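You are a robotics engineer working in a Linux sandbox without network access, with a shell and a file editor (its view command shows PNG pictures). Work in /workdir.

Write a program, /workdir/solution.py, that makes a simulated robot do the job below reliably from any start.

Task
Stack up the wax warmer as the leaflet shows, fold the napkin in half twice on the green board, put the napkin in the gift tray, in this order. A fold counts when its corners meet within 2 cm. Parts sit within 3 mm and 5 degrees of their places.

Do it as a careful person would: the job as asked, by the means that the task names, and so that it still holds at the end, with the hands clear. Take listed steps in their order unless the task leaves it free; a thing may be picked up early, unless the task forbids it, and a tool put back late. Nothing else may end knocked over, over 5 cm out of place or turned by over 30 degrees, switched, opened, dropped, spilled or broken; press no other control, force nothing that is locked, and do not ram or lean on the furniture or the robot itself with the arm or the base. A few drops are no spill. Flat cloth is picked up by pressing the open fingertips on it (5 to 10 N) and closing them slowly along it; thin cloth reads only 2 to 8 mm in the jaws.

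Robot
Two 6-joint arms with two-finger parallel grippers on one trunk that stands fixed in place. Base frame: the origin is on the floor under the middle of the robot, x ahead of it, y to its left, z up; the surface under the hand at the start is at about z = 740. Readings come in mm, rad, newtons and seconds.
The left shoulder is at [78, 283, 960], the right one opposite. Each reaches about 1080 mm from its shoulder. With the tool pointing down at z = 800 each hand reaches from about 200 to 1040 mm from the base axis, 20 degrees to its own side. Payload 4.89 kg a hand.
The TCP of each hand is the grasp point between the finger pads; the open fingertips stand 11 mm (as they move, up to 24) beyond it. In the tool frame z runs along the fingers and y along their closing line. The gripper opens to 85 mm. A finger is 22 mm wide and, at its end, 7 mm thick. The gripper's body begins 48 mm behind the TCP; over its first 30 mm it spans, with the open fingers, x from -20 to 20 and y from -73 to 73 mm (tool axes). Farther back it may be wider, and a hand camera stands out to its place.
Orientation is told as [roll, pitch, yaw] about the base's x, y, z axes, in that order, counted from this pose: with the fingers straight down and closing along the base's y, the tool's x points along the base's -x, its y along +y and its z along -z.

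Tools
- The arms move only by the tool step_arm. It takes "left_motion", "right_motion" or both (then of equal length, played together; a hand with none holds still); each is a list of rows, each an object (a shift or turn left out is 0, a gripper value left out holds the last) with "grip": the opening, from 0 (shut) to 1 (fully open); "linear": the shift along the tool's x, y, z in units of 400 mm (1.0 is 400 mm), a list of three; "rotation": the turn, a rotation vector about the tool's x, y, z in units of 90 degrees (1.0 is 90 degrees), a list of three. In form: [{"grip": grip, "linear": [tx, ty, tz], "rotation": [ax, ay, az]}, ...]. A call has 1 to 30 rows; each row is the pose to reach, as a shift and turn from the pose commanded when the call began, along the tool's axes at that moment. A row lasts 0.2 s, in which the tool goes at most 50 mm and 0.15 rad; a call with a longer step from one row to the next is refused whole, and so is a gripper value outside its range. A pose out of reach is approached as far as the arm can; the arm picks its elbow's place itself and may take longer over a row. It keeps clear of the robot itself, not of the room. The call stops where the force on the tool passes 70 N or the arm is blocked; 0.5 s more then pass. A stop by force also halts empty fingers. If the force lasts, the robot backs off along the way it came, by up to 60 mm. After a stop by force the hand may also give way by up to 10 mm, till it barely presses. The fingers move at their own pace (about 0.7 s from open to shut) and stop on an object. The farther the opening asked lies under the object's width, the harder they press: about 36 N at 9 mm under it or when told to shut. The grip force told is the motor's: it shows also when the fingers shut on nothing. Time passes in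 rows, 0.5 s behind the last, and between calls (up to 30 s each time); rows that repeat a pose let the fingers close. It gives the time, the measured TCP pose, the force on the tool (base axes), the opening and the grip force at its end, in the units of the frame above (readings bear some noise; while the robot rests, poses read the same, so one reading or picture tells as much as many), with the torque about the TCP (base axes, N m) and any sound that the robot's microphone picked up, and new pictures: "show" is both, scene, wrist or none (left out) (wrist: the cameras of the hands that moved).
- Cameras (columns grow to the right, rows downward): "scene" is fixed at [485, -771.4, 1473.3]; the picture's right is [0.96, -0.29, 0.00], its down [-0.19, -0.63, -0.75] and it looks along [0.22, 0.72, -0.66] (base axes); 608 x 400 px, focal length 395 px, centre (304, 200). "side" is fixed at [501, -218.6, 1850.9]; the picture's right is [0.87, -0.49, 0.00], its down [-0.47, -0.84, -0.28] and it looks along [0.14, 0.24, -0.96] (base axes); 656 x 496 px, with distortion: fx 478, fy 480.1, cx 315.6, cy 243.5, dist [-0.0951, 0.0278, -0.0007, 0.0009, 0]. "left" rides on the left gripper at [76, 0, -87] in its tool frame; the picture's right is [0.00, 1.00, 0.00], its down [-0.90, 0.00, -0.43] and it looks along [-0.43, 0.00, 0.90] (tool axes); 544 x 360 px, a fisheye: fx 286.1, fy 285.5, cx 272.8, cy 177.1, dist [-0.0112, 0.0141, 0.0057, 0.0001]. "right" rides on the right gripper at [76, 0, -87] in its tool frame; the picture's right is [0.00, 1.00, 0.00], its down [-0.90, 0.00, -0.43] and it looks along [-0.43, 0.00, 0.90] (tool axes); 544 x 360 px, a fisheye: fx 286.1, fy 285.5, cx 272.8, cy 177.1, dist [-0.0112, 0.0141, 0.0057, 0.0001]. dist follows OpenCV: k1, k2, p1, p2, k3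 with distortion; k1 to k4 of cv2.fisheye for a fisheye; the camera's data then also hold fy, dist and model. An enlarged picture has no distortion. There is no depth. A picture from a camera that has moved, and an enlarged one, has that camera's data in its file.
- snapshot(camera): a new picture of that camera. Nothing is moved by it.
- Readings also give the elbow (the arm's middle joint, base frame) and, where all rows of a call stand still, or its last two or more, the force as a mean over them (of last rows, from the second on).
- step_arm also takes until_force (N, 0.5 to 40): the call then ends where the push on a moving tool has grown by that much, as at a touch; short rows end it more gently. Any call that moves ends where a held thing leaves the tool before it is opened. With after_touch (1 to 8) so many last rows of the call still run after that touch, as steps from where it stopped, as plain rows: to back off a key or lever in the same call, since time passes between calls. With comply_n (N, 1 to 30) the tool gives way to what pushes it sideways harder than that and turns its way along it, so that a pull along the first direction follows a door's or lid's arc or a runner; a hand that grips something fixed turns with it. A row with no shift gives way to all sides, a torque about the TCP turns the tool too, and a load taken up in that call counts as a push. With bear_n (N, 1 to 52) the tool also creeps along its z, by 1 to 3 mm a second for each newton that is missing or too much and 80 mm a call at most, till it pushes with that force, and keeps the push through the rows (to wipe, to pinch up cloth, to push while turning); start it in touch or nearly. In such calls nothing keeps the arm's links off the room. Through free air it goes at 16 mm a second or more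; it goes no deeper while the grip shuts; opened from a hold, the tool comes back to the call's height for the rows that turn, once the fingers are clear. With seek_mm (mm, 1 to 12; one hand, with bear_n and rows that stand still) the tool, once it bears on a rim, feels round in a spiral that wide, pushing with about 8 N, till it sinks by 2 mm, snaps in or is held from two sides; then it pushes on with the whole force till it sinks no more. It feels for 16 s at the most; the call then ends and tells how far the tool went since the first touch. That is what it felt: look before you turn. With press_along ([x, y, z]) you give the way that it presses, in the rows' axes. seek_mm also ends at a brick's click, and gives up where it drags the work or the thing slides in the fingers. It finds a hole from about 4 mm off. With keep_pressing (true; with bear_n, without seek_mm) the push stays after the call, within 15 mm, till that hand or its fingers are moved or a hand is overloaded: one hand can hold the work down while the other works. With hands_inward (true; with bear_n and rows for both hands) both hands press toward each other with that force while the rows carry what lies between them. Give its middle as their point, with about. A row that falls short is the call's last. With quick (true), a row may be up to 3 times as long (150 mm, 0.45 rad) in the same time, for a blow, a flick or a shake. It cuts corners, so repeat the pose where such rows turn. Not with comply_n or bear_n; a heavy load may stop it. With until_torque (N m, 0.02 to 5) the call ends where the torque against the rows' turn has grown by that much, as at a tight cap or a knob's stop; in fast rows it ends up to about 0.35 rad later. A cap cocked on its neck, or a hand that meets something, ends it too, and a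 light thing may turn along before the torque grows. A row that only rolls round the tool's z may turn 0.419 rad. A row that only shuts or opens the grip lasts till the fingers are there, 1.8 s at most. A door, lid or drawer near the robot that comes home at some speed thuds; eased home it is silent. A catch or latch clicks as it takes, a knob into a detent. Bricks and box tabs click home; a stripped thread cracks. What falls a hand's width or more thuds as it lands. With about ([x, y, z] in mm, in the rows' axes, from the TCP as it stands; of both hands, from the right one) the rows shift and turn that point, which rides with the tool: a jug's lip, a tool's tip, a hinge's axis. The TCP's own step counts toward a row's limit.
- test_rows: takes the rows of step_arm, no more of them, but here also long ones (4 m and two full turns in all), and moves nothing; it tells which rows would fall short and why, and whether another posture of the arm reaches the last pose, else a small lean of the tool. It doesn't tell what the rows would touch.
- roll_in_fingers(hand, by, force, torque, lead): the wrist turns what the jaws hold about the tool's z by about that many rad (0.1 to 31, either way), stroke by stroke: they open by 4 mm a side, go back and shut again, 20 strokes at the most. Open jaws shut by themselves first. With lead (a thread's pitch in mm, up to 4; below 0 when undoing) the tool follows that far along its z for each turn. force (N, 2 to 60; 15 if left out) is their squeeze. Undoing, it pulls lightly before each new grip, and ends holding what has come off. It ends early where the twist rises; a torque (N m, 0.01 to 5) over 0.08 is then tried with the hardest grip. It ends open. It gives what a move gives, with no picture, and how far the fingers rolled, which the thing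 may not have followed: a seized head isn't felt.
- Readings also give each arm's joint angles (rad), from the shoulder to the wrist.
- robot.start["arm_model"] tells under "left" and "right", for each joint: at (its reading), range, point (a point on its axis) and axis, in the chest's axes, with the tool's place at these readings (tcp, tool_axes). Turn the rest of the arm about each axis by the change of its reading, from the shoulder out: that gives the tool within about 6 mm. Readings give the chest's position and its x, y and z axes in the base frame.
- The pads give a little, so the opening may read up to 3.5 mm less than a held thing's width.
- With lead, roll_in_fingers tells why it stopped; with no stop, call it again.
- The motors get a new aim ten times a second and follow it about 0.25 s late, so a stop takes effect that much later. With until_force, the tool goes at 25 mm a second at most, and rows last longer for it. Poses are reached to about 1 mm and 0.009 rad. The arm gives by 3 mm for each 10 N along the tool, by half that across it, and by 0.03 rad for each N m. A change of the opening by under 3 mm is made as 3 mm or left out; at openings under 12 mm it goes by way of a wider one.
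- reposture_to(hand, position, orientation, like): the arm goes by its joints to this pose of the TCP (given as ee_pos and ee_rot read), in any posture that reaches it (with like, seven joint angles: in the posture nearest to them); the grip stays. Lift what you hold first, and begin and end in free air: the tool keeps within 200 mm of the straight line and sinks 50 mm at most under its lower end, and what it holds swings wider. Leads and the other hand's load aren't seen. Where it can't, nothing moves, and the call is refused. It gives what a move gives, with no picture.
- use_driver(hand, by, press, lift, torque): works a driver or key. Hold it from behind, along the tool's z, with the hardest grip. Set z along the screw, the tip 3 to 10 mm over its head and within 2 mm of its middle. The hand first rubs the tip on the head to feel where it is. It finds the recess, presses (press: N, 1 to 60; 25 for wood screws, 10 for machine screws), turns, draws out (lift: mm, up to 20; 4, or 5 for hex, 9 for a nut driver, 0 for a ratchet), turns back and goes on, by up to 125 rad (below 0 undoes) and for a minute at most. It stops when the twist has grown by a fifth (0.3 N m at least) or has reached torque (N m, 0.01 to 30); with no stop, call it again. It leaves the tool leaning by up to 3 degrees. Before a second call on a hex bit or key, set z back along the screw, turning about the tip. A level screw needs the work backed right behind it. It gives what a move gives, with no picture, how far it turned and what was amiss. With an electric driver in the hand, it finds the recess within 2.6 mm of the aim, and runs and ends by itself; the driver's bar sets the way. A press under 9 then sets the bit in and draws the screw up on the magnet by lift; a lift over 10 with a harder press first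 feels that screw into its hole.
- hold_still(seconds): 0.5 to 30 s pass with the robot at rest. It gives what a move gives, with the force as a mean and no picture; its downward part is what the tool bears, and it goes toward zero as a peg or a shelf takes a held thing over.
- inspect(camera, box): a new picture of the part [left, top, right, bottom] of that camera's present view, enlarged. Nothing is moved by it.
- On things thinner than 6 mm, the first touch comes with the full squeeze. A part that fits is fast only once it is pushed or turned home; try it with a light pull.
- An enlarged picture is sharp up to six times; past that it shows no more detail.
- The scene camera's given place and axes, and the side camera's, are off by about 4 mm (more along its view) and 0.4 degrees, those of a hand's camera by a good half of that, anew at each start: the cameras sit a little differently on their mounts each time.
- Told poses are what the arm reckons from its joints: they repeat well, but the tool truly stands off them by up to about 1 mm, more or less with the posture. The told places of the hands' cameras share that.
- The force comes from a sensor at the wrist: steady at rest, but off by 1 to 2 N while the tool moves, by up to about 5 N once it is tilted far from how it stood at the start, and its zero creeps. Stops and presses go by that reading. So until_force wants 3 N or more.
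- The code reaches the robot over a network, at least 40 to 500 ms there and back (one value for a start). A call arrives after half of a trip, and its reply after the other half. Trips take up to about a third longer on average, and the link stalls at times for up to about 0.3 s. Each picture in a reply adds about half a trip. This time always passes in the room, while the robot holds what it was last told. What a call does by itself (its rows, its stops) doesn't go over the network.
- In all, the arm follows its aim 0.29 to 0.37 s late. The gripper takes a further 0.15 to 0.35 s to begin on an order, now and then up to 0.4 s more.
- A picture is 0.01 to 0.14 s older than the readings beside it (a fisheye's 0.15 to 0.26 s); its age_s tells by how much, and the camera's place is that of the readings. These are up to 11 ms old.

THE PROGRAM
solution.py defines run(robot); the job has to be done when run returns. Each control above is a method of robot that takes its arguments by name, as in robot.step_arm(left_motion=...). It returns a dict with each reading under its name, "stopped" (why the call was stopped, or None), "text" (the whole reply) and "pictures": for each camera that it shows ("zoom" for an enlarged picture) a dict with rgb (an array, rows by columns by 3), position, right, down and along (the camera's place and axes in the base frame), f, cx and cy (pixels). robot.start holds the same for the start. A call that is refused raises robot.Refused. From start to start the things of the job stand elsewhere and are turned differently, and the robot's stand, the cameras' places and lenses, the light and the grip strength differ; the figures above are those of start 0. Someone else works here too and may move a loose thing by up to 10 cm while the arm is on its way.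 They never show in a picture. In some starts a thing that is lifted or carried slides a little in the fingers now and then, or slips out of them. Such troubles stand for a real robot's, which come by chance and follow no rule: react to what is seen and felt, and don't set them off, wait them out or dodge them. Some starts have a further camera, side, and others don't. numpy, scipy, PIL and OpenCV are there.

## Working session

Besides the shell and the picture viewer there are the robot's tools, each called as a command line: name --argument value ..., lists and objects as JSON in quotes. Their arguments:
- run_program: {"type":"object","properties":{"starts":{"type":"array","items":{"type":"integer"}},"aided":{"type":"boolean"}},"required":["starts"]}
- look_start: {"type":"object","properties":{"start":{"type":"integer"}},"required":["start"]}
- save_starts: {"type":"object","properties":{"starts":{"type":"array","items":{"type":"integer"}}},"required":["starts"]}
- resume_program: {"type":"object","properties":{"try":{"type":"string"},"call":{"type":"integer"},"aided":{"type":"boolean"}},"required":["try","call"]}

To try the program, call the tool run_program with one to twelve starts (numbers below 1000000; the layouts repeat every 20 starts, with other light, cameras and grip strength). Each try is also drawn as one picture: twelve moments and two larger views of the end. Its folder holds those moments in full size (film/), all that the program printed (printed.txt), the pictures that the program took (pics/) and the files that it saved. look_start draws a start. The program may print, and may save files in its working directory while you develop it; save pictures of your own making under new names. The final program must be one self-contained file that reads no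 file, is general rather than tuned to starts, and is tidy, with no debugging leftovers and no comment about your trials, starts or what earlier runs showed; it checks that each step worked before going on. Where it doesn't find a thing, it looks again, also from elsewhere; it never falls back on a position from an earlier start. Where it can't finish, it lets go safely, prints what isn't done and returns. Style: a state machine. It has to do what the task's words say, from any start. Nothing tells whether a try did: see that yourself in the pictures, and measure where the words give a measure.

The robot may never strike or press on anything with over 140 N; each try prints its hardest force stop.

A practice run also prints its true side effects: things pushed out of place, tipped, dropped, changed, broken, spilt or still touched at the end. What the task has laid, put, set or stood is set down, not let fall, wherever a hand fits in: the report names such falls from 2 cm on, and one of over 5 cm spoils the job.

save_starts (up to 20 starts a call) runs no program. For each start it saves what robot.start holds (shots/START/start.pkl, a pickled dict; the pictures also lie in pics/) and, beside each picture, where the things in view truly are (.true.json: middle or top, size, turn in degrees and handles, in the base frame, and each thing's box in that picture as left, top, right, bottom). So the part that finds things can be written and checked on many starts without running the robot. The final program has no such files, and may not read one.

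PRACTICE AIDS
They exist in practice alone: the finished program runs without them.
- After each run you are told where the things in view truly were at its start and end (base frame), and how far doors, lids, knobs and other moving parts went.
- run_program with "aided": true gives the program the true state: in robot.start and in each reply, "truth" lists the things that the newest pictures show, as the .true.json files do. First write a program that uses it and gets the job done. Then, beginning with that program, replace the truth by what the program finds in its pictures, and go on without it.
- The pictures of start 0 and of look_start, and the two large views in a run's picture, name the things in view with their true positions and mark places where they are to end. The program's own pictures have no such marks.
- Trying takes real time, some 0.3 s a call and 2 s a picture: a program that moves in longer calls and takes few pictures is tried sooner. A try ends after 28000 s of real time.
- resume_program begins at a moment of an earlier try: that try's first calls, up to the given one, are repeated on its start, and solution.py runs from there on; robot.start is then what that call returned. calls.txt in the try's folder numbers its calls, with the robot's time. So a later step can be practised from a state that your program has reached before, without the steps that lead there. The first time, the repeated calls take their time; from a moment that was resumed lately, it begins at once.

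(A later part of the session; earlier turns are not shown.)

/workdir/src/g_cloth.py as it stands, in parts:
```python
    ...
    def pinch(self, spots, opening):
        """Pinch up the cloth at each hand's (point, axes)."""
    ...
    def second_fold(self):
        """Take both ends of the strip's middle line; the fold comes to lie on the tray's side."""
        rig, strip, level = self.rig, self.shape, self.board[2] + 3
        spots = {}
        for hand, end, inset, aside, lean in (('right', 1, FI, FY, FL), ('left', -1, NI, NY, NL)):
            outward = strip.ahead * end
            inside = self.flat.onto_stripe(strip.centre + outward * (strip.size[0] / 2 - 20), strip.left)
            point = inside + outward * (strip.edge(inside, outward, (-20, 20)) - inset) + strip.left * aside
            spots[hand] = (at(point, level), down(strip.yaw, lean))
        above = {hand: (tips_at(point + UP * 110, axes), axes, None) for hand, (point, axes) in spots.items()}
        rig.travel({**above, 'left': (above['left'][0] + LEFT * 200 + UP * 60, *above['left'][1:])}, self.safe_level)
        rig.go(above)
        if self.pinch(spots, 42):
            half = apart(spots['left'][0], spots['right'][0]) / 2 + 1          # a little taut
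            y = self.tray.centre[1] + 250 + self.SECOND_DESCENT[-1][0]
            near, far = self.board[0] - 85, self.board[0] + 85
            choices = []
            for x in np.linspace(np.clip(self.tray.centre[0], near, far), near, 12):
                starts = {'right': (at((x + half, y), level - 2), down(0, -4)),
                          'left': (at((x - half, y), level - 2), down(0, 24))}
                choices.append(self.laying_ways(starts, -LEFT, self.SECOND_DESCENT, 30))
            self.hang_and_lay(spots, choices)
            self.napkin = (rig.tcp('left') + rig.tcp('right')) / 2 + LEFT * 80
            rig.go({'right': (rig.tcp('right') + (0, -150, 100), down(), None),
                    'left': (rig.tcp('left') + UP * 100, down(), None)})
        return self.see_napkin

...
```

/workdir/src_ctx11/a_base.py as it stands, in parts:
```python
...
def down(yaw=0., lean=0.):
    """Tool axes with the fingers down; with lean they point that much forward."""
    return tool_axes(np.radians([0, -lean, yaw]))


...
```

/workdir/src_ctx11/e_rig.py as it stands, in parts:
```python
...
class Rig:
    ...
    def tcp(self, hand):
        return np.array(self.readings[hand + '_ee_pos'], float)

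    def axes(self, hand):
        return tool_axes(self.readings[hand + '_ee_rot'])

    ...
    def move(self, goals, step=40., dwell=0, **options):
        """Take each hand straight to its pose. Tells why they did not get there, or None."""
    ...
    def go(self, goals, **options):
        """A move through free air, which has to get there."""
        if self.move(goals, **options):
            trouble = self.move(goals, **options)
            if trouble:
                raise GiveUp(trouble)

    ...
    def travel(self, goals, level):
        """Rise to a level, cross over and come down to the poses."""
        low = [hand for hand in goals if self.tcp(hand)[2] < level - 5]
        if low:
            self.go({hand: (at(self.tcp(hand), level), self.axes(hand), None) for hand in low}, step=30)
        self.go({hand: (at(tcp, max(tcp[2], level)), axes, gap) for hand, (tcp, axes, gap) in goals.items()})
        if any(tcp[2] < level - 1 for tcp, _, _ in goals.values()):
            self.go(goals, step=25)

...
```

```bash
cd /workdir; cp -r src src_ctx12; python - <<'E'
import re
p='src/g_cloth.py'; s=open(p).read()
s=s.replace("(('right', 1, FI, FY, FL), ('left', -1, NI, NY, NL))","(('right', 1, 1, 1, -4), ('left', -1, 20, 2, 24))")
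s=s.replace("if self.pinch(spots, 42):","if self.pinch(spots, 41):")
s=s.replace("""            rig.go({'right': (rig.tcp('right') + (0, -150, 100), down(), None),
                    'left': (rig.tcp('left') + UP * 100, down(), None)})""","""            rig.move({'right': (rig.tcp('right') + (0, -150, 100), down(), None),
                      'left': (rig.tcp('left') + (0, 80, 100), down(), None)})""")
open(p,'w').write(s)
p='src/e_rig.py'; s=open(p).read()
s=s.replace("self.go({hand: (at(self.tcp(hand), level), self.axes(hand), None) for hand in low}, step=30)","self.move({hand: (at(self.tcp(hand), level), self.axes(hand), None) for hand in low}, step=30)")
open(p,'w').write(s)
E
cat src/b_view.py src/c_parts.py; cat dev.py; cat cl.sh cr.sh
```

```text
# ---------------------------------------------------------------- pictures

class Camera:
    """What is learnt about a hand's camera while the job runs."""

    def __init__(self):
        self.mount = np.zeros(6)
        self.table_colour = np.zeros(3)

    def learn_table(self, views, patch):
        """Take the colour of the bare table from points that mostly lie on it."""
        self.table_colour = np.zeros(3)
        seen = np.vstack([colours[shows] for colours, shows in (view.colours(patch) for view in views)])
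        if not len(seen):
            raise GiveUp('the table does not show in the pictures')
        guess = np.median(seen[seen[:, 2] >= np.percentile(seen[:, 2], 40)], axis=0)
        for _ in range(4):
            guess = np.average(seen, axis=0, weights=likeness(seen, guess, (.06, .06, .3)) + 1e-9)
        self.table_colour = guess


class View:
    """A picture from a hand's camera, with the pose of that hand."""

    def __init__(self, picture, tcp, tool, gap, camera):
        self.picture, self.tcp, self.tool, self.gap, self.camera = picture, tcp, tool, gap, camera
        self.focal = np.array([picture['f'], picture.get('fy', picture['f'])])
        self.middle = np.array([picture['cx'], picture['cy']])
        self.fisheye = picture['dist'] if picture.get('model') == 'fisheye' else None
        self.remount(camera.mount)
        self.free = self._beside_fingers()
        self._slopes = {}

    def remount(self, mount):
        """Correct the camera's told place by a shift and a turn in the tool's axes."""
        told = np.array([self.picture[key] for key in ('right', 'down', 'along')]).T
        self.eye = np.array(self.picture['position']) + self.tool @ mount[:3]
        self.axes = Rotation.from_rotvec(self.tool @ mount[3:]).as_matrix() @ told

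    def project(self, points):
        d = (np.asarray(points) - self.eye) @ self.axes
        if self.fisheye is None:
            return self.middle + self.focal * d[..., :2] / np.maximum(d[..., 2:], 1e-3)
        r = np.hypot(d[..., 0], d[..., 1]) + 1e-9
        angle = np.arctan2(r, d[..., 2])
        bend = np.polyval([*self.fisheye[3::-1], 1], np.minimum(angle, 1.4) ** 2)
        return self.middle + self.focal * d[..., :2] * (angle * bend / r)[..., None]

    def _beside_fingers(self):
        free = np.ones(self.picture['rgb'].shape[:2], np.uint8)
        tip, half = tip_length(self.gap), self.gap / 2
        pad = [(13, half - 2, tip + 2), (13, half + 9, tip + 2), (13, half - 2, tip - 38), (14, half + 18, tip - 36)]
        links = [(16, half, tip - 36), (17, half + 24, tip - 36), (21, 8, -48), (21, 75, -48)]
        for side, piece in itertools.product((-1, 1), (pad, links)):
            corners = np.array([(s * x, side * y, z) for x, y, z in piece for s in (-1, 1)])
            pixels = np.clip(self.project(self.tcp + corners @ self.tool.T), -9999, 9999)
            cv2.fillConvexPoly(free, cv2.convexHull(pixels.astype(np.int32)), 0)
        free[:2] = free[-2:] = free[:, :2] = free[:, -2:] = 0
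        return free

    @staticmethod
    def sample(image, pixels):
        grid = pixels.reshape(-1, pixels.shape[-2], 2).astype(np.float32)
        values = cv2.remap(image, grid, None, cv2.INTER_LINEAR)
        return values.reshape(pixels.shape[:-1] + image.shape[2:])

    def colours(self, points):
        """Colours against the table's (log of red/green, blue/green, brightness), and which points show."""
        pixels = self.project(points)
        red, green, blue = np.moveaxis(np.log(self.sample(self.picture['rgb'], pixels) + np.float32(8)), -1, 0)
        colours = np.stack([red - green, blue - green, (red + green + blue) / 3], -1)
        return colours - np.float32(self.camera.table_colour), self.sample(self.free, pixels) > 0

    def edges(self, points, tangents, blur):
        """How plainly (0 to 1) an edge runs along each tangent, and which points show."""
        if blur not in self._slopes:
            smooth = cv2.GaussianBlur(np.log(self.picture['rgb'].astype(np.float32) + 20), (0, 0), blur)
            self._slopes[blur] = [cv2.Sobel(smooth, -1, i, 1 - i, scale=blur / 8) for i in (1, 0)]
        pixels = self.project(points)
        t = self.project(points + tangents * .5) - pixels
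        t /= np.linalg.norm(t, axis=-1, keepdims=True) + 1e-9
        du, dv = (self.sample(slope, pixels) for slope in self._slopes[blur])
        across = np.linalg.norm(du * t[..., 1:] - dv * t[..., :1], axis=-1)
        along = np.linalg.norm(du * t[..., :1] + dv * t[..., 1:], axis=-1)
        strength = np.maximum(across - along, 0)
        shows = self.sample(self.free, pixels) > 0
        return shows * strength / (strength + .03), shows


def plane(centre, half_x, half_y, step):
    """A level grid of points round a centre."""
    x, y = (np.arange(-half, half + 1e-6, step) for half in (half_x, half_y))
    return centre + x[:, None, None] * AHEAD + y[:, None] * LEFT


def likeness(colours, wanted, spread=(.15, .2, .45)):
    return np.exp(-.5 * (((colours - wanted) / spread) ** 2).sum(-1)).astype(np.float32)


# ---------------------------------------------------------------- finding the warmer's parts

ROUND = np.linspace(0, 2 * np.pi, 120, endpoint=False)
SPOKES = np.c_[np.cos(ROUND), np.sin(ROUND), 0 * ROUND]
TANGENTS = np.cross(UP, SPOKES)


def part_scores(views, part, grid, step):
    """For each place of a grid, how well the views show the part's rim and colour standing there."""
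    radius, height = part.rims[0]
    reach = int(radius / step) + 4
    x, y = np.mgrid[-reach:reach + 1, -reach:reach + 1] * step
    r, angle = np.hypot(x, y), np.arctan2(y, x)
    rim = np.exp(-.5 * ((r - radius) / 1.6) ** 2)
    arcs = [rim * np.maximum(np.cos(angle - middle) - .8, 0) for middle in ROUND[::15]]
    face = (r >= part.face[0]) & (r <= part.face[1])

    def mean(image, weights, factor=1.):
        return cv2.filter2D(image.astype(np.float32), -1, (weights * factor / weights.sum()).astype(np.float32))

    total, count = 0., .4
    for view in views:
        colours, shows = view.colours(grid + UP * height)
        smooth = cv2.GaussianBlur(colours, (0, 0), .8)
        dy, dx = (cv2.Sobel(smooth, -1, i, 1 - i, scale=1 / (8 * step)) for i in (1, 0))
        power = (dx * dx + dy * dy).sum(-1) + .01 ** 2
        straight, oblique = (dx * dx - dy * dy).sum(-1) / power, (2 * dx * dy).sum(-1) / power
        pieces = [mean(straight, arc, np.cos(2 * angle)) + mean(oblique, arc, np.sin(2 * angle)) for arc in arcs]
        outline = np.sort(pieces, axis=0)[:4].mean(0)
        colour = np.abs(mean(likeness(colours, part.colour), face)) ** .7
        slant = np.linalg.norm((grid - view.eye)[..., :2], axis=-1) / (view.eye[2] - TABLE)
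        weight = (mean(shows, rim) > .9) / (1 + slant ** 4)
        total = total + weight * np.maximum(outline, 0) * colour
        count = count + weight
    return total / count


def find_parts(views, wanted, known, centre, half, lifts=(0,), least=.15):
    """Places of the wanted parts in a square or so much above it, none of them inside a known part."""
    step = 2.
    grids = np.array([plane(centre + UP * lift, half, half, step) for lift in lifts])
    found = {}
    for part in (p for p in PLAINEST_FIRST if p in wanted):
        scores = np.array([part_scores(views, part, grid, step) for grid in grids])
        for other, place in {**known, **found}.items():
            beside = np.linalg.norm((grids - place)[..., :2], axis=-1)
            scores[(beside < other.radius + part.radius - 8) & (grids[..., 2] < place[2] + other.height / 3)] = 0
        best = np.unravel_index(scores.argmax(), scores.shape)
        if scores[best] > least:
            found[part] = grids[best]
    return found


def fit_part(view, part, guess, span=6., rise=0., near_half=False):
    """The place near a guess where a part's edges lie best on the picture's, and how well (0 to 1).

    With rise, the height is free by that much, too. near_half is for a part with others on it.
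    """
    facing = SPOKES @ (view.eye - guess)
    edges = [(ring, facing > (-10 if near_half else -np.inf)) for ring in part.rims]
    edges += [(ring, facing > ring[0]) for ring in part.skirts]
    points = np.vstack([SPOKES[seen] * radius + UP * height for (radius, height), seen in edges])
    tangents = np.vstack([TANGENTS[seen] for _, seen in edges])
    scale = view.focal[0] / length(guess + UP * part.height - view.eye)
    fine = np.linspace(-1, 1, 5) if rise else np.zeros(1)
    stages = ((span, .75, np.arange(-rise, rise + 1e-6, 1.5), round(max(1.2, scale * .6), 1)),
              (1., .25, fine * 1.2, 1.2), (.21, .07, fine * .3, 1.2))
    place = guess
    for reach, step, lifts, blur in stages:
        offsets = np.arange(-reach, reach + 1e-6, step)
        places = place + np.array(list(itertools.product(offsets, offsets, lifts)))
        strength, shows = view.edges(places[:, None] + points, tangents, blur)
        best = strength.sum(1).argmax()
        place = places[best]
    return place, float(strength[best].sum() / max(shows[best].sum(), len(points) / 3))


def solve_mount(views, foot):
    """The camera's true seat on the hand and the foot's place, from views of the foot from all round."""
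    seen = [(fit_part(v, FOOT, foot, 9, 9)[0] - v.eye) @ v.axes for v in views]

    def misses(x):
        for view in views:
            view.remount(x[:6])
        off = [(v.eye + v.axes @ d - at(x[6:], foot[2])) / (.1, .1, .4) for v, d in zip(views, seen)]
        return np.r_[np.ravel(off), x[:3] / 2, x[3:6] / .004]

    result = least_squares(misses, np.r_[np.zeros(6), foot[:2]])
    return result.x[:6], at(result.x[6:], foot[2]), float(np.abs(result.fun[:-6]).max())


# dev harness: logging and recording around the program
import os,re,pickle,time,traceback
_lf=open('log.txt','w')
def _f(x):
    if isinstance(x,np.ndarray): return '('+','.join('%.1f'%v for v in x.ravel())+')'
    if isinstance(x,(float,np.floating)): return '%.2f'%x
    return str(x)
def log(*a): print(*map(_f,a),file=_lf,flush=True)
def startno():
    m=re.search(r'start(\d+)',os.getcwd()); return int(m.group(1)) if m else -1
TN={FOOT:'warmer foot',CUP:'tealight cup',TEALIGHT:'tealight',SLEEVE:'warmer sleeve',COLLAR:'copper collar',DISH:'melting dish',TART:'wax tart',DOME:'pierced dome'}
G=dict(truth={},state='',D=[],calls=0,job=None,order=None)
_call=Rig.call
def _c(s,tool,**k):
    r=_call(s,tool,**k); G['calls']+=1
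    for t in r.get('truth',[]):
        if 'top' in t or 'top' not in G['truth'].get(t['name'],{}): G['truth'][t['name']]=t
    if r.get('stopped') and 'as much as' not in r['stopped'] and not G['state'].startswith('turn'): log('   STOP',r['stopped'][:150])
    return r
Rig.call=_c
_follow=Rig.follow
def _fo(s,ways,**k):
    r=_follow(s,ways,**k)
    if r and 'short of its' in r: log('   SHORT',*[x for h in ways for x in (h,s.tcp(h),ways[h][-1][0])])
    return r
Rig.follow=_fo
_view=Rig.view
def _v(s,hand,pic):
    P=dict(pic); P['rgb']=cv2.imencode('.png',P['rgb'])[1]; c=s.cameras[hand]
    G['D'].append(dict(tag=G['state'],pic=P,pose=(s.tcp(hand),s.axes(hand)),gap=s.gap(hand),cam=(c.mount,c.table_colour),truth=dict(G['truth']),hand=hand))
    return _view(s,hand,pic)
Rig.view=_v
_fit=fit_part
def fit_part(view,part,guess,span=6.,rise=0.,**k):
    p,q=_fit(view,part,guess,span,rise,**k); t=G['truth'].get(TN[part])
    log('   fit',part.name,span,rise,p,'d',p-guess,'q',q,*(('err',p-t['centre']+UP*part.height/2,t['tilt']) if t else ())); return p,q
_ps=part_scores
def part_scores(views,part,grid,step):
    s=_ps(views,part,grid,step); G['sc'].setdefault(part,[]).append((s.copy(),grid)); return s
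_fp=find_parts
def find_parts(views,wanted,*a,**k):
    G['sc']={}; r=_fp(views,wanted,*a,**k); out=[]
    for p in wanted:
        s,grid=map(np.array,zip(*G['sc'][p])); far=np.linalg.norm((grid-r[p])[...,:2],axis=-1)>14 if p in r else 1
        out+=[p.name,r[p].astype(int).tolist() if p in r else None,'%.2f/%.2f'%((s*~far).max() if p in r else 0,(s*far).max())]
    log('   found',*out); return r
_sm=solve_mount
def solve_mount(v,f):
    r=_sm(v,f); log('   mount',r[0][:3],np.degrees(r[0][3:]),r[1],r[2]); return r
_ol=FlatMap.outline
def _o(s,*k,**kw):
    r=_ol(s,*k,**kw); log('   outline',*k,*((r.centre,r.size,r.yaw) if r else ('none',))); return r
FlatMap.outline=_o
def rel(tag):
    t=G['truth'].get('napkin')
    if not t: return
    C=np.array(t['own_corners'],float)
    if G['order'] is None:
        fi=sorted(np.argsort(C[:,0])[2:],key=lambda i:-C[i,1]); ni=sorted(np.argsort(C[:,0])[:2],key=lambda i:-C[i,1]); G['order']=[fi[0],ni[0],fi[1],ni[1]]
    C=(C[G['order']]@np.eye(3))[:,:2]; D=np.linalg.norm(C[:,None]-C[None],axis=2); I=lambda v:str(tuple(int(round(x)) for x in v)).replace(' ','')
    if D.max()<100: log('REL',tag,*[I(c-C[0]) for c in C[1:]],'max',int(round(D.max())),'@%d'%C[0,1])
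    elif D[0,1]<100: log('F1',I(C[1]-C[0]),I(C[3]-C[2]))
_pinch=Job.pinch
def _p(s,spots,*a,**k):
    r=_pinch(s,spots,*a,**k); log('GAP',*([s.rig.gap(h) for h in spots] if r else ['fail'])); return r
Job.pinch=_p
Job.facing=-90
if hasattr(Job,'scoop'):
    _scoop=Job.scoop
    def _sc(s):
        r=_scoop(s); log('GAP',s.rig.gap('right'))
        if G['truth']: s.rig.call('snapshot',camera='right'); rel('x')
        return r
    Job.scoop=_sc
def _wrap(name):
    f=getattr(Job,name)
    def g(s):
        G['job']=s; part=STACK[len(s.stack)].name if len(s.stack)<len(STACK) else ''
        G['state']=(name+' '+part).strip(); log(G['state'],'#%d'%s.attempt,'t%.0f'%s.rig.readings['clock'],'c%d'%G['calls'])
        if name in SAVE_AT: pickle.dump(dict(job={k:v for k,v in s.__dict__.items() if k in('board','napkin','spread','table','foot','done','smoothed','facing')},tray=s.tray and s.tray.points,cams={h:c.__dict__ for h,c in s.rig.cameras.items()},order=G['order']),open('state%d.pkl'%G['calls'],'wb'))
        if name=='lower': log('   held',s.held,'at',s.held_place()-s.over_stack())
        r=f(s)
        if name=='lower' : log('   LAND',part,s.seated,s.landings,G.get('high'))
        if name=='check' and len(s.stack)>1: p=list(s.stack)[-1]; log('   ON',p.name,s.stack[p],*([np.subtract(G['truth'][TN[p]]['centre'],G['truth'][TN[FOOT]]['centre']),G['truth'][TN[p]]['tilt']] if G['truth'] else []))
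        if name in('see_napkin','check_tray'): rel(name[:3])
        return r
    g.__name__=name; setattr(Job,name,g)
_hold=Job.holding
def _h(s):
    if s.held is not None: G['high']=round(s.held_place()[2]-s.table-s.part.seat,1)
    r=_hold(s)
    if not r: log('   NOT HOLDING',s.rig.gap('left'),s.rig.tcp('left'),'home',s.home,'foot',s.foot,'t',s.rig.readings['clock'],{k:G['truth'].get(TN[s.part],{}).get(k) for k in('centre','tilt')})
    return r
Job.holding=_h
SAVE_AT=('see_napkin','check_tray')
for _n in 'find_foot calibrate survey find_fallen set_aside aim grasp carry align lower check find_board find_tray see_napkin first_fold smooth_strip second_fold smooth_on_board turn_to_tray even_corner to_tray check_tray'.split():
    if hasattr(Job,_n): _wrap(_n)
_run=run
def run(robot):
    try: _run(robot)
    except Exception: log('Error',traceback.format_exc()); raise
    finally:
        log('END',G['job'] and G['job'].done,G['job'] and G['job'].rig.readings['clock'],'cpu',time.process_time()); pickle.dump(G['D'],open('data.pkl','wb'))
def cloth_only():
    def survey(s):
        s.stack=dict.fromkeys(STACK,np.zeros(3)); s.done.append(STEPS[0]); return s.find_board
    Job.survey=survey
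def stack_only():
    def find_board(s): return None
    Job.find_board=find_board

def resume(path,first='see_napkin'):
    S=pickle.load(open(path,'rb')); _init=Job.__init__
    def init(s,robot):
        _init(s,robot); s.__dict__.update(S['job']); s.stack=dict.fromkeys(STACK,np.zeros(3))
        s.tray=Outline(S['tray']); G['order']=S['order']; G['calls']=1000
        for h,c in S['cams'].items(): s.rig.cameras[h].__dict__.update(c)
    Job.__init__=lambda s,r:(init(s,r),setattr(s,'smoothed',s.smoothed if isinstance(s.smoothed,set) else set()))[0]
    def find_foot(s): return getattr(s,first)
    Job.find_foot=find_foot
#!/bin/bash
for d in $(ls -d /workdir/runs/* | sort -V | tail -$1); do echo -n "${d##*_start} "; grep -E "VAR|F1|GAP|LAY|REL |STOP|Error" $d/log.txt | sed -E 's/REL //; s/VAR [0-9]//; s/   STOP.*/STOP/; s/(\.[0-9])0/\1/g; s/\) \(/)(/g; s/ max /=/; s/GAP /g/; s/see //; s/ @-?[0-9]+//; s/che /T/' | tr '\n' '|' | tr -d "'" | cut -c1-${2:-330}; echo; done | grep .
#!/bin/bash
for d in $(ls -d /workdir/runs/$1_*); do echo -n "${d##*_start} "; grep -E "VAR|F1|GAP|LAY|REL |STOP|Error" $d/log.txt | sed -E 's/REL //; s/VAR [0-9]//; s/   STOP.*/STOP/; s/(\.[0-9])0/\1/g; s/\) \(/)(/g; s/ max /=/; s/GAP /g/; s/see //; s/ @-?[0-9]+//; s/che /T/' | tr '\n' '|' | tr -d "'" | cut -c1-${2:-330}; echo; done | grep .
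```

```bash
cd /workdir; cat > solution.py <<'E'
import glob,sys
exec(''.join(open(f).read() for f in sorted(glob.glob('/workdir/src/*.py'))))
exec(open('/workdir/dev.py').read())
E
```

```text
(no output)
```

run_program --starts '[1160,1161,1162,1163,1164,1165,1166,1167,1168,1169,1170,1171]' --aided true

```text
start 1160: the program ran to its end; ended at 616 s after 373 calls; force stops 0; side effects: none; picture: runs/111_start1160/film.png
truly, at the start (base frame, mm): warmer foot middle [702.0, 433.0, 750.0], turned 111.0 degrees; tealight cup middle [564.0, 177.0, 749.0], turned 138.0 degrees; tealight middle [778.0, 253.0, 756.0], turned -109.0 degrees; warmer sleeve middle [638.0, 257.0, 775.0], turned 92.0 degrees; copper collar middle [695.0, 149.0, 749.0], turned 168.0 degrees; melting dish middle [902.0, 403.0, 750.0], turned 56.0 degrees; wax tart middle [555.0, 357.0, 748.0], turned -51.0 degrees; pierced dome middle [906.0, 193.0, 760.0], turned -110.0 degrees; napkin middle [685.0, -92.0, 744.0], its own corners [[536.0, 50.0, 745.0], [542.0, -231.0, 745.0], [826.0, -229.0, 745.0], [819.0, 52.0, 745.0]], 100% lying open; green board top [710.0, -70.0, 744.0], turned -90.0 degrees; gift tray top [711.0, -386.0, 745.0], turned -88.0 degrees; wax tablet middle [705.0, 670.0, 789.0], turned -82.0 degrees; folded class t-shirt middle [752.0, 677.0, 771.0], turned -89.0 degrees; folded class t-shirt middle [744.0, 669.0, 750.0], turned -91.0 degrees; gift tray middle [711.0, -386.0, 751.0], turned -88.0 degrees
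truly, at the end (base frame, mm): warmer foot middle [702.0, 432.0, 750.0], turned 111.0 degrees; tealight cup middle [702.0, 431.0, 758.0], turned 137.0 degrees; tealight middle [702.0, 431.0, 769.0], turned -108.0 degrees; warmer sleeve middle [702.0, 432.0, 789.0], turned 93.0 degrees; copper collar middle [702.0, 432.0, 826.0], turned 169.0 degrees; melting dish middle [701.0, 432.0, 839.0], turned 56.0 degrees; wax tart middle [702.0, 432.0, 849.0], turned -51.0 degrees; pierced dome middle [702.0, 432.0, 863.0], turned -110.0 degrees; napkin middle [713.0, -387.0, 748.0], its own corners [[645.0, -314.0, 748.0], [647.0, -318.0, 746.0], [654.0, -315.0, 747.0], [652.0, -314.0, 748.0]], 27% lying open; green board top [710.0, -70.0, 744.0], turned -90.0 degrees; gift tray top [711.0, -386.0, 745.0], turned -88.0 degrees; gift tray middle [711.0, -386.0, 751.0], turned -88.0 degrees; wax tablet middle [705.0, 670.0, 789.0], turned -82.0 degrees; folded class t-shirt middle [752.0, 677.0, 771.0], turned -89.0 degrees; folded class t-shirt middle [744.0, 669.0, 750.0], turned -91.0 degrees
Done: stack the wax warmer
Done: fold the napkin twice
Done: put the napkin in the gift tray

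start 1161: the program ran to its end; ended at 587 s after 345 calls; force stops 0; side effects: none; picture: runs/111_start1161/film.png
truly, at the start (base frame, mm): warmer foot middle [736.0, 329.0, 750.0], turned 72.0 degrees; tealight cup middle [767.0, 621.0, 749.0], turned 41.0 degrees; tealight middle [591.0, 537.0, 756.0], turned -24.0 degrees; warmer sleeve middle [611.0, 356.0, 775.0], turned 21.0 degrees; copper collar middle [894.0, 340.0, 749.0], turned 63.0 degrees; melting dish middle [899.0, 557.0, 750.0], turned 68.0 degrees; wax tart middle [640.0, 441.0, 748.0], turned -170.0 degrees; pierced dome middle [812.0, 477.0, 760.0], turned 91.0 degrees; napkin middle [730.0, 75.0, 744.0], its own corners [[581.0, 217.0, 745.0], [587.0, -64.0, 745.0], [871.0, -62.0, 745.0], [864.0, 219.0, 745.0]], 100% lying open; green board top [710.0, 80.0, 744.0], turned -90.0 degrees; gift tray top [674.0, -235.0, 745.0], turned -93.0 degrees; gift tray middle [674.0, -235.0, 751.0], turned -93.0 degrees
truly, at the end (base frame, mm): warmer foot middle [736.0, 329.0, 750.0], turned 72.0 degrees; tealight cup middle [736.0, 329.0, 758.0], turned 45.0 degrees; warmer sleeve middle [736.0, 329.0, 789.0], turned 22.0 degrees; copper collar middle [736.0, 329.0, 826.0], turned 63.0 degrees; melting dish middle [736.0, 329.0, 839.0], turned 66.0 degrees; wax tart middle [737.0, 330.0, 849.0], turned -170.0 degrees; pierced dome middle [736.0, 330.0, 863.0], turned 91.0 degrees; napkin middle [673.0, -235.0, 748.0], its own corners [[606.0, -161.0, 748.0], [608.0, -166.0, 746.0], [617.0, -162.0, 747.0], [614.0, -161.0, 748.0]], 27% lying open; green board top [710.0, 80.0, 744.0], turned -90.0 degrees; gift tray top [674.0, -235.0, 745.0], turned -93.0 degrees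; gift tray middle [674.0, -235.0, 751.0], turned -93.0 degrees
Done: stack the wax warmer
Done: fold the napkin twice
Done: put the napkin in the gift tray

start 1162: the program ran to its end; ended at 679 s after 345 calls; force stops 0; side effects: none; picture: runs/111_start1162/film.png
truly, at the start (base frame, mm): warmer foot middle [743.0, 181.0, 750.0], turned 16.0 degrees; tealight cup middle [598.0, 156.0, 749.0], turned 165.0 degrees; tealight middle [848.0, 404.0, 756.0], turned -18.0 degrees; warmer sleeve middle [710.0, 287.0, 775.0], turned -91.0 degrees; copper collar middle [896.0, 222.0, 749.0], turned 101.0 degrees; melting dish middle [928.0, 312.0, 750.0], turned 38.0 degrees; wax tart middle [628.0, 260.0, 748.0], turned 148.0 degrees; pierced dome middle [624.0, 411.0, 760.0], turned 13.0 degrees; napkin middle [749.0, -82.0, 744.0], its own corners [[588.0, 46.0, 745.0], [619.0, -233.0, 745.0], [902.0, -206.0, 745.0], [870.0, 74.0, 745.0]], 100% lying open; green board top [760.0, -70.0, 744.0], turned -90.0 degrees; gift tray top [684.0, -377.0, 745.0], turned -92.0 degrees; gift tray middle [684.0, -377.0, 751.0], turned -92.0 degrees
truly, at the end (base frame, mm): warmer foot middle [743.0, 181.0, 750.0], turned 15.0 degrees; tealight cup middle [743.0, 181.0, 758.0], turned 165.0 degrees; tealight middle [743.0, 181.0, 769.0], turned -17.0 degrees; warmer sleeve middle [744.0, 181.0, 789.0], turned -91.0 degrees; copper collar middle [744.0, 181.0, 826.0], turned 101.0 degrees; melting dish middle [744.0, 182.0, 839.0], turned 38.0 degrees; wax tart middle [744.0, 183.0, 849.0], turned 148.0 degrees; pierced dome middle [744.0, 182.0, 863.0], turned 13.0 degrees; napkin middle [689.0, -377.0, 748.0], its own corners [[624.0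, -301.0, 748.0], [626.0, -305.0, 746.0], [633.0, -304.0, 747.0], [632.0, -301.0, 748.0]], 27% lying open; green board top [760.0, -70.0, 744.0], turned -90.0 degrees; gift tray top [684.0, -377.0, 745.0], turned -92.0 degrees; gift tray middle [684.0, -377.0, 751.0], turned -92.0 degrees
Done: stack the wax warmer
Done: fold the napkin twice
Done: put the napkin in the gift tray

start 1163: the program ran to its end; ended at 636 s after 346 calls; force stops 0; side effects: none; picture: runs/111_start1163/film.png
truly, at the start (base frame, mm): warmer foot middle [571.0, 376.0, 750.0], turned 90.0 degrees; tealight cup middle [702.0, 510.0, 749.0], turned -157.0 degrees; tealight middle [561.0, 591.0, 756.0], turned 104.0 degrees; warmer sleeve middle [860.0, 506.0, 775.0], turned -115.0 degrees; copper collar middle [678.0, 359.0, 749.0], turned -174.0 degrees; melting dish middle [797.0, 358.0, 750.0], turned -168.0 degrees; wax tart middle [631.0, 508.0, 748.0], turned -3.0 degrees; pierced dome middle [765.0, 609.0, 760.0], turned 167.0 degrees; napkin middle [693.0, 104.0, 744.0], its own corners [[541.0, 243.0, 745.0], [553.0, -38.0, 745.0], [837.0, -30.0, 745.0], [824.0, 251.0, 745.0]], 100% lying open; green board top [710.0, 80.0, 744.0], turned -90.0 degrees; gift tray top [722.0, -231.0, 745.0], turned -90.0 degrees; gift tray middle [722.0, -231.0, 751.0], turned -90.0 degrees; wax tablet middle [705.0, 820.0, 789.0], turned -82.0 degrees; folded class t-shirt middle [752.0, 827.0, 771.0], turned -89.0 degrees; folded class t-shirt middle [744.0, 819.0, 750.0], turned -91.0 degrees
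truly, at the end (base frame, mm): warmer foot middle [571.0, 376.0, 750.0], turned 89.0 degrees; tealight cup middle [571.0, 376.0, 758.0], turned -157.0 degrees; tealight middle [571.0, 376.0, 769.0], turned 104.0 degrees; warmer sleeve middle [571.0, 377.0, 789.0], turned -116.0 degrees; copper collar middle [570.0, 377.0, 826.0], turned 155.0 degrees; melting dish middle [571.0, 377.0, 839.0], turned -168.0 degrees; wax tart middle [572.0, 376.0, 849.0], turned -3.0 degrees; pierced dome middle [572.0, 377.0, 863.0], turned 165.0 degrees; napkin middle [723.0, -228.0, 748.0], its own corners [[654.0, -155.0, 748.0], [656.0, -161.0, 746.0], [665.0, -156.0, 747.0], [662.0, -156.0, 748.0]], 28% lying open; green board top [710.0, 80.0, 744.0], turned -90.0 degrees; gift tray top [722.0, -231.0, 745.0], turned -90.0 degrees; gift tray middle [722.0, -231.0, 751.0], turned -90.0 degrees
Done: stack the wax warmer
Done: fold the napkin twice
Done: put the napkin in the gift tray

start 1164: the program ran to its end; ended at 614 s after 347 calls; force stops 0; side effects: none; picture: runs/111_start1164/film.png
truly, at the start (base frame, mm): warmer foot middle [710.0, 198.0, 750.0], turned -101.0 degrees; tealight cup middle [586.0, 279.0, 749.0], turned 157.0 degrees; tealight middle [853.0, 237.0, 756.0], turned 144.0 degrees; warmer sleeve middle [808.0, 434.0, 775.0], turned -10.0 degrees; copper collar middle [771.0, 308.0, 749.0], turned -12.0 degrees; melting dish middle [863.0, 341.0, 750.0], turned 36.0 degrees; wax tart middle [526.0, 217.0, 748.0], turned 88.0 degrees; pierced dome middle [598.0, 404.0, 760.0], turned 116.0 degrees; napkin middle [735.0, -79.0, 744.0], its own corners [[593.0, 70.0, 745.0], [585.0, -211.0, 745.0], [869.0, -223.0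, 745.0], [876.0, 58.0, 745.0]], 100% lying open; green board top [710.0, -70.0, 744.0], turned -90.0 degrees; gift tray top [743.0, -371.0, 745.0], turned -91.0 degrees; gift tray middle [743.0, -371.0, 751.0], turned -91.0 degrees; wax tablet middle [705.0, 670.0, 789.0], turned -82.0 degrees; folded class t-shirt middle [752.0, 677.0, 771.0], turned -89.0 degrees; folded class t-shirt middle [744.0, 669.0, 750.0], turned -91.0 degrees
truly, at the end (base frame, mm): warmer foot middle [711.0, 198.0, 750.0], turned -101.0 degrees; tealight cup middle [711.0, 198.0, 758.0], turned 157.0 degrees; tealight middle [711.0, 198.0, 769.0], turned 145.0 degrees; warmer sleeve middle [710.0, 198.0, 789.0], turned -10.0 degrees; copper collar middle [710.0, 198.0, 826.0], turned -10.0 degrees; melting dish middle [710.0, 198.0, 839.0], turned 33.0 degrees; wax tart middle [711.0, 198.0, 849.0], turned 88.0 degrees; pierced dome middle [711.0, 198.0, 863.0], turned 115.0 degrees; napkin middle [742.0, -374.0, 748.0], its own corners [[673.0, -302.0, 748.0], [676.0, -306.0, 746.0], [681.0, -304.0, 747.0], [681.0, -301.0, 748.0]], 28% lying open; green board top [710.0, -70.0, 744.0], turned -90.0 degrees; gift tray top [743.0, -371.0, 745.0], turned -91.0 degrees; gift tray middle [743.0, -371.0, 751.0], turned -91.0 degrees; wax tablet middle [705.0, 670.0, 789.0], turned -82.0 degrees; folded class t-shirt middle [752.0, 677.0, 771.0], turned -89.0 degrees; folded class t-shirt middle [744.0, 669.0, 750.0], turned -91.0 degrees
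Done: stack the wax warmer
Done: fold the napkin twice
Done: put the napkin in the gift tray

start 1165: the program ran to its end; ended at 704 s after 345 calls; force stops 0; side effects: none; picture: runs/111_start1165/film.png
truly, at the start (base frame, mm): warmer foot middle [593.0, 191.0, 750.0], turned -23.0 degrees; tealight cup middle [488.0, 136.0, 749.0], turned 76.0 degrees; tealight middle [547.0, 314.0, 756.0], turned 45.0 degrees; warmer sleeve middle [652.0, 431.0, 775.0], turned 28.0 degrees; copper collar middle [773.0, 224.0, 749.0], turned -44.0 degrees; melting dish middle [819.0, 115.0, 750.0], turned -3.0 degrees; wax tart middle [730.0, 115.0, 748.0], turned -89.0 degrees; pierced dome middle [810.0, 401.0, 760.0], turned -162.0 degrees; napkin middle [630.0, -131.0, 744.0], its own corners [[488.0, 18.0, 745.0], [481.0, -263.0, 745.0], [764.0, -275.0, 745.0], [771.0, 6.0, 745.0]], 100% lying open; green board top [660.0, -120.0, 744.0], turned -90.0 degrees; gift tray top [609.0, -428.0, 745.0], turned -96.0 degrees; gift tray middle [609.0, -428.0, 751.0], turned -96.0 degrees; wax tablet middle [655.0, 620.0, 789.0], turned -82.0 degrees
truly, at the end (base frame, mm): warmer foot middle [593.0, 191.0, 750.0], turned -23.0 degrees; tealight cup middle [593.0, 191.0, 758.0], turned 75.0 degrees; tealight middle [593.0, 191.0, 769.0], turned 46.0 degrees; warmer sleeve middle [593.0, 191.0, 789.0], turned 28.0 degrees; copper collar middle [593.0, 190.0, 826.0], turned -44.0 degrees; melting dish middle [593.0, 191.0, 839.0], turned -3.0 degrees; wax tart middle [594.0, 192.0, 849.0], turned -89.0 degrees; pierced dome middle [592.0, 191.0, 863.0], turned -163.0 degrees; napkin middle [609.0, -427.0, 748.0], its own corners [[548.0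, -348.0, 748.0], [552.0, -351.0, 746.0], [561.0, -349.0, 747.0], [557.0, -349.0, 747.0]], 28% lying open; green board top [660.0, -120.0, 744.0], turned -90.0 degrees; gift tray top [609.0, -428.0, 745.0], turned -96.0 degrees; gift tray middle [609.0, -428.0, 751.0], turned -96.0 degrees; folded class t-shirt middle [702.0, 627.0, 771.0], turned -89.0 degrees; folded class t-shirt middle [694.0, 619.0, 750.0], turned -91.0 degrees
Done: stack the wax warmer
Done: fold the napkin twice
Done: put the napkin in the gift tray

start 1166: the program ran to its end; ended at 580 s after 347 calls; force stops 0; side effects: none; picture: runs/111_start1166/film.png
truly, at the start (base frame, mm): warmer foot middle [709.0, 308.0, 750.0], turned -37.0 degrees; tealight cup middle [599.0, 502.0, 749.0], turned -176.0 degrees; tealight middle [584.0, 269.0, 756.0], turned 93.0 degrees; warmer sleeve middle [700.0, 556.0, 775.0], turned -8.0 degrees; copper collar middle [850.0, 349.0, 749.0], turned -26.0 degrees; melting dish middle [605.0, 421.0, 750.0], turned -99.0 degrees; wax tart middle [778.0, 411.0, 748.0], turned 89.0 degrees; pierced dome middle [831.0, 536.0, 760.0], turned 85.0 degrees; napkin middle [736.0, 24.0, 744.0], its own corners [[586.0, 165.0, 745.0], [594.0, -116.0, 745.0], [878.0, -112.0, 745.0], [869.0, 169.0, 745.0]], 100% lying open; green board top [710.0, 30.0, 744.0], turned -90.0 degrees; gift tray top [684.0, -283.0, 745.0], turned -83.0 degrees; gift tray middle [684.0, -283.0, 751.0], turned -83.0 degrees
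truly, at the end (base frame, mm): warmer foot middle [709.0, 307.0, 750.0], turned -37.0 degrees; tealight cup middle [709.0, 306.0, 758.0], turned -176.0 degrees; tealight middle [709.0, 306.0, 769.0], turned 93.0 degrees; warmer sleeve middle [708.0, 306.0, 789.0], turned -8.0 degrees; copper collar middle [709.0, 307.0, 826.0], turned -26.0 degrees; melting dish middle [708.0, 306.0, 839.0], turned -99.0 degrees; wax tart middle [709.0, 306.0, 849.0], turned 89.0 degrees; pierced dome middle [708.0, 306.0, 863.0], turned 84.0 degrees; napkin middle [689.0, -281.0, 748.0], its own corners [[622.0, -217.0, 748.0], [623.0, -224.0, 746.0], [625.0, -209.0, 746.0], [620.0, -206.0, 746.0]], 28% lying open; green board top [710.0, 30.0, 744.0], turned -90.0 degrees; gift tray top [684.0, -283.0, 745.0], turned -83.0 degrees; gift tray middle [684.0, -283.0, 751.0], turned -83.0 degrees
Done: stack the wax warmer
Done: fold the napkin twice
Done: put the napkin in the gift tray

start 1167: the program ran to its end; ended at 842 s after 414 calls; force stops 0; side effects: none; picture: runs/111_start1167/film.png
truly, at the start (base frame, mm): warmer foot middle [636.0, 286.0, 750.0], turned -152.0 degrees; tealight cup middle [746.0, 153.0, 749.0], turned -97.0 degrees; tealight middle [785.0, 236.0, 756.0], turned 50.0 degrees; warmer sleeve middle [760.0, 330.0, 775.0], turned -53.0 degrees; copper collar middle [746.0, 481.0, 749.0], turned 53.0 degrees; melting dish middle [876.0, 267.0, 750.0], turned 101.0 degrees; wax tart middle [632.0, 447.0, 748.0], turned -145.0 degrees; pierced dome middle [875.0, 364.0, 760.0], turned 10.0 degrees; napkin middle [780.0, -79.0, 744.0], its own corners [[626.0, 58.0, 745.0], [642.0, -222.0, 745.0], [925.0, -212.0, 745.0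], [909.0, 69.0, 745.0]], 100% lying open; green board top [760.0, -70.0, 744.0], turned -90.0 degrees; gift tray top [787.0, -393.0, 745.0], turned -84.0 degrees; gift tray middle [787.0, -393.0, 751.0], turned -84.0 degrees
truly, at the end (base frame, mm): warmer foot middle [637.0, 286.0, 750.0], turned -152.0 degrees; tealight cup middle [636.0, 286.0, 758.0], turned -98.0 degrees; tealight middle [636.0, 285.0, 769.0], turned 70.0 degrees; warmer sleeve middle [636.0, 286.0, 789.0], turned -56.0 degrees; copper collar middle [637.0, 286.0, 826.0], turned 53.0 degrees; melting dish middle [637.0, 287.0, 839.0], turned 103.0 degrees; wax tart middle [637.0, 287.0, 849.0], turned -146.0 degrees; pierced dome middle [637.0, 287.0, 863.0], turned 10.0 degrees; napkin middle [796.0, -389.0, 748.0], its own corners [[724.0, -318.0, 748.0], [729.0, -322.0, 746.0], [735.0, -320.0, 747.0], [732.0, -318.0, 748.0]], 27% lying open; green board top [760.0, -70.0, 744.0], turned -90.0 degrees; gift tray top [787.0, -393.0, 745.0], turned -84.0 degrees; gift tray middle [787.0, -393.0, 751.0], turned -84.0 degrees; wax tablet middle [755.0, 670.0, 789.0], turned -82.0 degrees
Done: stack the wax warmer
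Done: fold the napkin twice
Done: put the napkin in the gift tray

start 1168: the program ran to its end; ended at 633 s after 345 calls; force stops 0; side effects: none; picture: runs/111_start1168/film.png
truly, at the start (base frame, mm): warmer foot middle [685.0, 350.0, 750.0], turned -18.0 degrees; tealight cup middle [679.0, 475.0, 749.0], turned -101.0 degrees; tealight middle [918.0, 488.0, 756.0], turned -168.0 degrees; warmer sleeve middle [579.0, 553.0, 775.0], turned -18.0 degrees; copper collar middle [809.0, 359.0, 749.0], turned -105.0 degrees; melting dish middle [906.0, 330.0, 750.0], turned -62.0 degrees; wax tart middle [562.0, 473.0, 748.0], turned -94.0 degrees; pierced dome middle [768.0, 543.0, 760.0], turned 84.0 degrees; napkin middle [699.0, 84.0, 744.0], its own corners [[570.0, 245.0, 745.0], [539.0, -35.0, 745.0], [820.0, -71.0, 745.0], [851.0, 209.0, 745.0]], 100% lying open; green board top [710.0, 80.0, 744.0], turned -90.0 degrees; gift tray top [734.0, -233.0, 745.0], turned -85.0 degrees; gift tray middle [734.0, -233.0, 751.0], turned -85.0 degrees
truly, at the end (base frame, mm): warmer foot middle [686.0, 350.0, 750.0], turned -19.0 degrees; tealight cup middle [686.0, 351.0, 758.0], turned -102.0 degrees; tealight middle [687.0, 351.0, 769.0], turned -168.0 degrees; warmer sleeve middle [686.0, 351.0, 789.0], turned -18.0 degrees; copper collar middle [686.0, 351.0, 826.0], turned -75.0 degrees; melting dish middle [686.0, 351.0, 839.0], turned -61.0 degrees; wax tart middle [687.0, 352.0, 849.0], turned -94.0 degrees; pierced dome middle [686.0, 351.0, 863.0], turned 84.0 degrees; napkin middle [741.0, -233.0, 748.0], its own corners [[668.0, -164.0, 748.0], [671.0, -169.0, 746.0], [681.0, -163.0, 747.0], [677.0, -163.0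, 747.0]], 28% lying open; green board top [710.0, 80.0, 744.0], turned -90.0 degrees; gift tray top [734.0, -233.0, 745.0], turned -85.0 degrees; gift tray middle [734.0, -233.0, 751.0], turned -85.0 degrees
Done: stack the wax warmer
Done: fold the napkin twice
Done: put the napkin in the gift tray

start 1169: the program ran to its end; ended at 674 s after 345 calls; force stops 0; side effects: none; picture: runs/111_start1169/film.png
truly, at the start (base frame, mm): warmer foot middle [758.0, 332.0, 750.0], turned -146.0 degrees; tealight cup middle [597.0, 308.0, 749.0], turned -103.0 degrees; tealight middle [688.0, 456.0, 756.0], turned -16.0 degrees; warmer sleeve middle [624.0, 563.0, 775.0], turned -122.0 degrees; copper collar middle [879.0, 326.0, 749.0], turned 35.0 degrees; melting dish middle [921.0, 452.0, 750.0], turned -92.0 degrees; wax tart middle [628.0, 374.0, 748.0], turned 143.0 degrees; pierced dome middle [803.0, 498.0, 760.0], turned 72.0 degrees; napkin middle [762.0, 63.0, 744.0], its own corners [[623.0, 215.0, 745.0], [610.0, -66.0, 745.0], [893.0, -84.0, 745.0], [906.0, 197.0, 745.0]], 100% lying open; green board top [760.0, 80.0, 744.0], turned -90.0 degrees; gift tray top [696.0, -245.0, 745.0], turned -94.0 degrees; gift tray middle [696.0, -245.0, 751.0], turned -94.0 degrees
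truly, at the end (base frame, mm): warmer foot middle [758.0, 332.0, 750.0], turned -146.0 degrees; tealight cup middle [757.0, 331.0, 758.0], turned -104.0 degrees; tealight middle [757.0, 331.0, 769.0], turned -16.0 degrees; warmer sleeve middle [757.0, 332.0, 789.0], turned -122.0 degrees; copper collar middle [757.0, 332.0, 826.0], turned 6.0 degrees; melting dish middle [757.0, 332.0, 839.0], turned -92.0 degrees; wax tart middle [759.0, 333.0, 849.0], turned 145.0 degrees; pierced dome middle [758.0, 332.0, 863.0], turned 72.0 degrees; napkin middle [706.0, -253.0, 749.0], its own corners [[672.0, -180.0, 748.0], [657.0, -163.0, 746.0], [669.0, -154.0, 746.0], [692.0, -168.0, 748.0]], 30% lying open; green board top [760.0, 80.0, 744.0], turned -90.0 degrees; gift tray top [696.0, -245.0, 745.0], turned -94.0 degrees; gift tray middle [696.0, -245.0, 751.0], turned -94.0 degrees
Done: stack the wax warmer
Done: fold the napkin twice
Done: put the napkin in the gift tray

start 1170: the program ran to its end; ended at 660 s after 359 calls; force stops 0; side effects: none; picture: runs/111_start1170/film.png
truly, at the start (base frame, mm): warmer foot middle [633.0, 242.0, 750.0], turned 112.0 degrees; tealight cup middle [524.0, 439.0, 749.0], turned -129.0 degrees; tealight middle [470.0, 275.0, 756.0], turned 38.0 degrees; warmer sleeve middle [775.0, 291.0, 775.0], turned -74.0 degrees; copper collar middle [683.0, 357.0, 749.0], turned -85.0 degrees; melting dish middle [802.0, 190.0, 750.0], turned 80.0 degrees; wax tart middle [647.0, 528.0, 748.0], turned 32.0 degrees; pierced dome middle [782.0, 395.0, 760.0], turned -149.0 degrees; napkin middle [598.0, -9.0, 744.0], its own corners [[453.0, 138.0, 745.0], [451.0, -144.0, 745.0], [735.0, -151.0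, 745.0], [736.0, 131.0, 745.0]], 100% lying open; green board top [610.0, -20.0, 744.0], turned -90.0 degrees; gift tray top [586.0, -322.0, 745.0], turned -87.0 degrees; wax tablet middle [605.0, 720.0, 789.0], turned -82.0 degrees; folded class t-shirt middle [652.0, 727.0, 771.0], turned -89.0 degrees; gift tray middle [586.0, -322.0, 751.0], turned -87.0 degrees; folded class t-shirt middle [644.0, 719.0, 750.0], turned -91.0 degrees; warmer leaflet middle [963.0, 255.0, 873.0], turned -91.0 degrees
truly, at the end (base frame, mm): warmer foot middle [633.0, 242.0, 750.0], turned 111.0 degrees; tealight cup middle [632.0, 242.0, 758.0], turned -132.0 degrees; tealight middle [632.0, 243.0, 769.0], turned 38.0 degrees; warmer sleeve middle [632.0, 242.0, 789.0], turned -75.0 degrees; copper collar middle [632.0, 242.0, 826.0], turned -84.0 degrees; melting dish middle [631.0, 242.0, 839.0], turned 80.0 degrees; wax tart middle [632.0, 242.0, 849.0], turned 33.0 degrees; pierced dome middle [632.0, 242.0, 863.0], turned -149.0 degrees; napkin middle [589.0, -319.0, 748.0], its own corners [[520.0, -246.0, 748.0], [524.0, -250.0, 746.0], [534.0, -246.0, 747.0], [529.0, -247.0, 748.0]], 27% lying open; green board top [610.0, -20.0, 744.0], turned -90.0 degrees; gift tray top [587.0, -322.0, 745.0], turned -87.0 degrees; gift tray middle [587.0, -322.0, 751.0], turned -87.0 degrees; wax tablet middle [605.0, 720.0, 789.0], turned -82.0 degrees; folded class t-shirt middle [652.0, 727.0, 771.0], turned -89.0 degrees; folded class t-shirt middle [644.0, 719.0, 750.0], turned -91.0 degrees
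Done: stack the wax warmer
Done: fold the napkin twice
Done: put the napkin in the gift tray

start 1171: the program ran to its end; ended at 776 s after 476 calls; force stops 0; side effects: none; picture: runs/111_start1171/film.png
truly, at the start (base frame, mm): warmer foot middle [735.0, 266.0, 750.0], turned 47.0 degrees; tealight cup middle [675.0, 430.0, 749.0], turned -20.0 degrees; tealight middle [937.0, 512.0, 756.0], turned 103.0 degrees; warmer sleeve middle [665.0, 515.0, 775.0], turned -119.0 degrees; copper collar middle [874.0, 277.0, 749.0], turned 70.0 degrees; melting dish middle [787.0, 411.0, 750.0], turned -56.0 degrees; wax tart middle [609.0, 394.0, 748.0], turned 169.0 degrees; pierced dome middle [900.0, 426.0, 760.0], turned -139.0 degrees; napkin middle [732.0, 6.0, 744.0], its own corners [[588.0, 154.0, 745.0], [584.0, -128.0, 745.0], [868.0, -137.0, 745.0], [871.0, 145.0, 745.0]], 100% lying open; green board top [760.0, 30.0, 744.0], turned -90.0 degrees; gift tray top [743.0, -293.0, 745.0], turned -94.0 degrees; gift tray middle [743.0, -293.0, 751.0], turned -94.0 degrees
truly, at the end (base frame, mm): warmer foot middle [744.0, 257.0, 750.0], turned 45.0 degrees; tealight cup middle [745.0, 260.0, 770.0], turned 7.0 degrees; tealight middle [747.0, 248.0, 769.0], turned 6.0 degrees; warmer sleeve middle [744.0, 256.0, 789.0], turned -124.0 degrees; copper collar middle [745.0, 257.0, 826.0], turned 90.0 degrees; melting dish middle [745.0, 257.0, 839.0], turned -56.0 degrees; wax tart middle [743.0, 256.0, 849.0], turned 170.0 degrees; pierced dome middle [744.0, 257.0, 863.0], turned -137.0 degrees; napkin middle [748.0, -292.0, 748.0], its own corners [[686.0, -214.0, 748.0], [688.0, -220.0, 746.0], [695.0, -216.0, 747.0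], [692.0, -215.0, 748.0]], 28% lying open; green board top [760.0, 30.0, 744.0], turned -90.0 degrees; gift tray top [743.0, -293.0, 745.0], turned -94.0 degrees; gift tray middle [743.0, -293.0, 751.0], turned -94.0 degrees
Done: stack the wax warmer
Done: fold the napkin twice
Done: put the napkin in the gift tray
```

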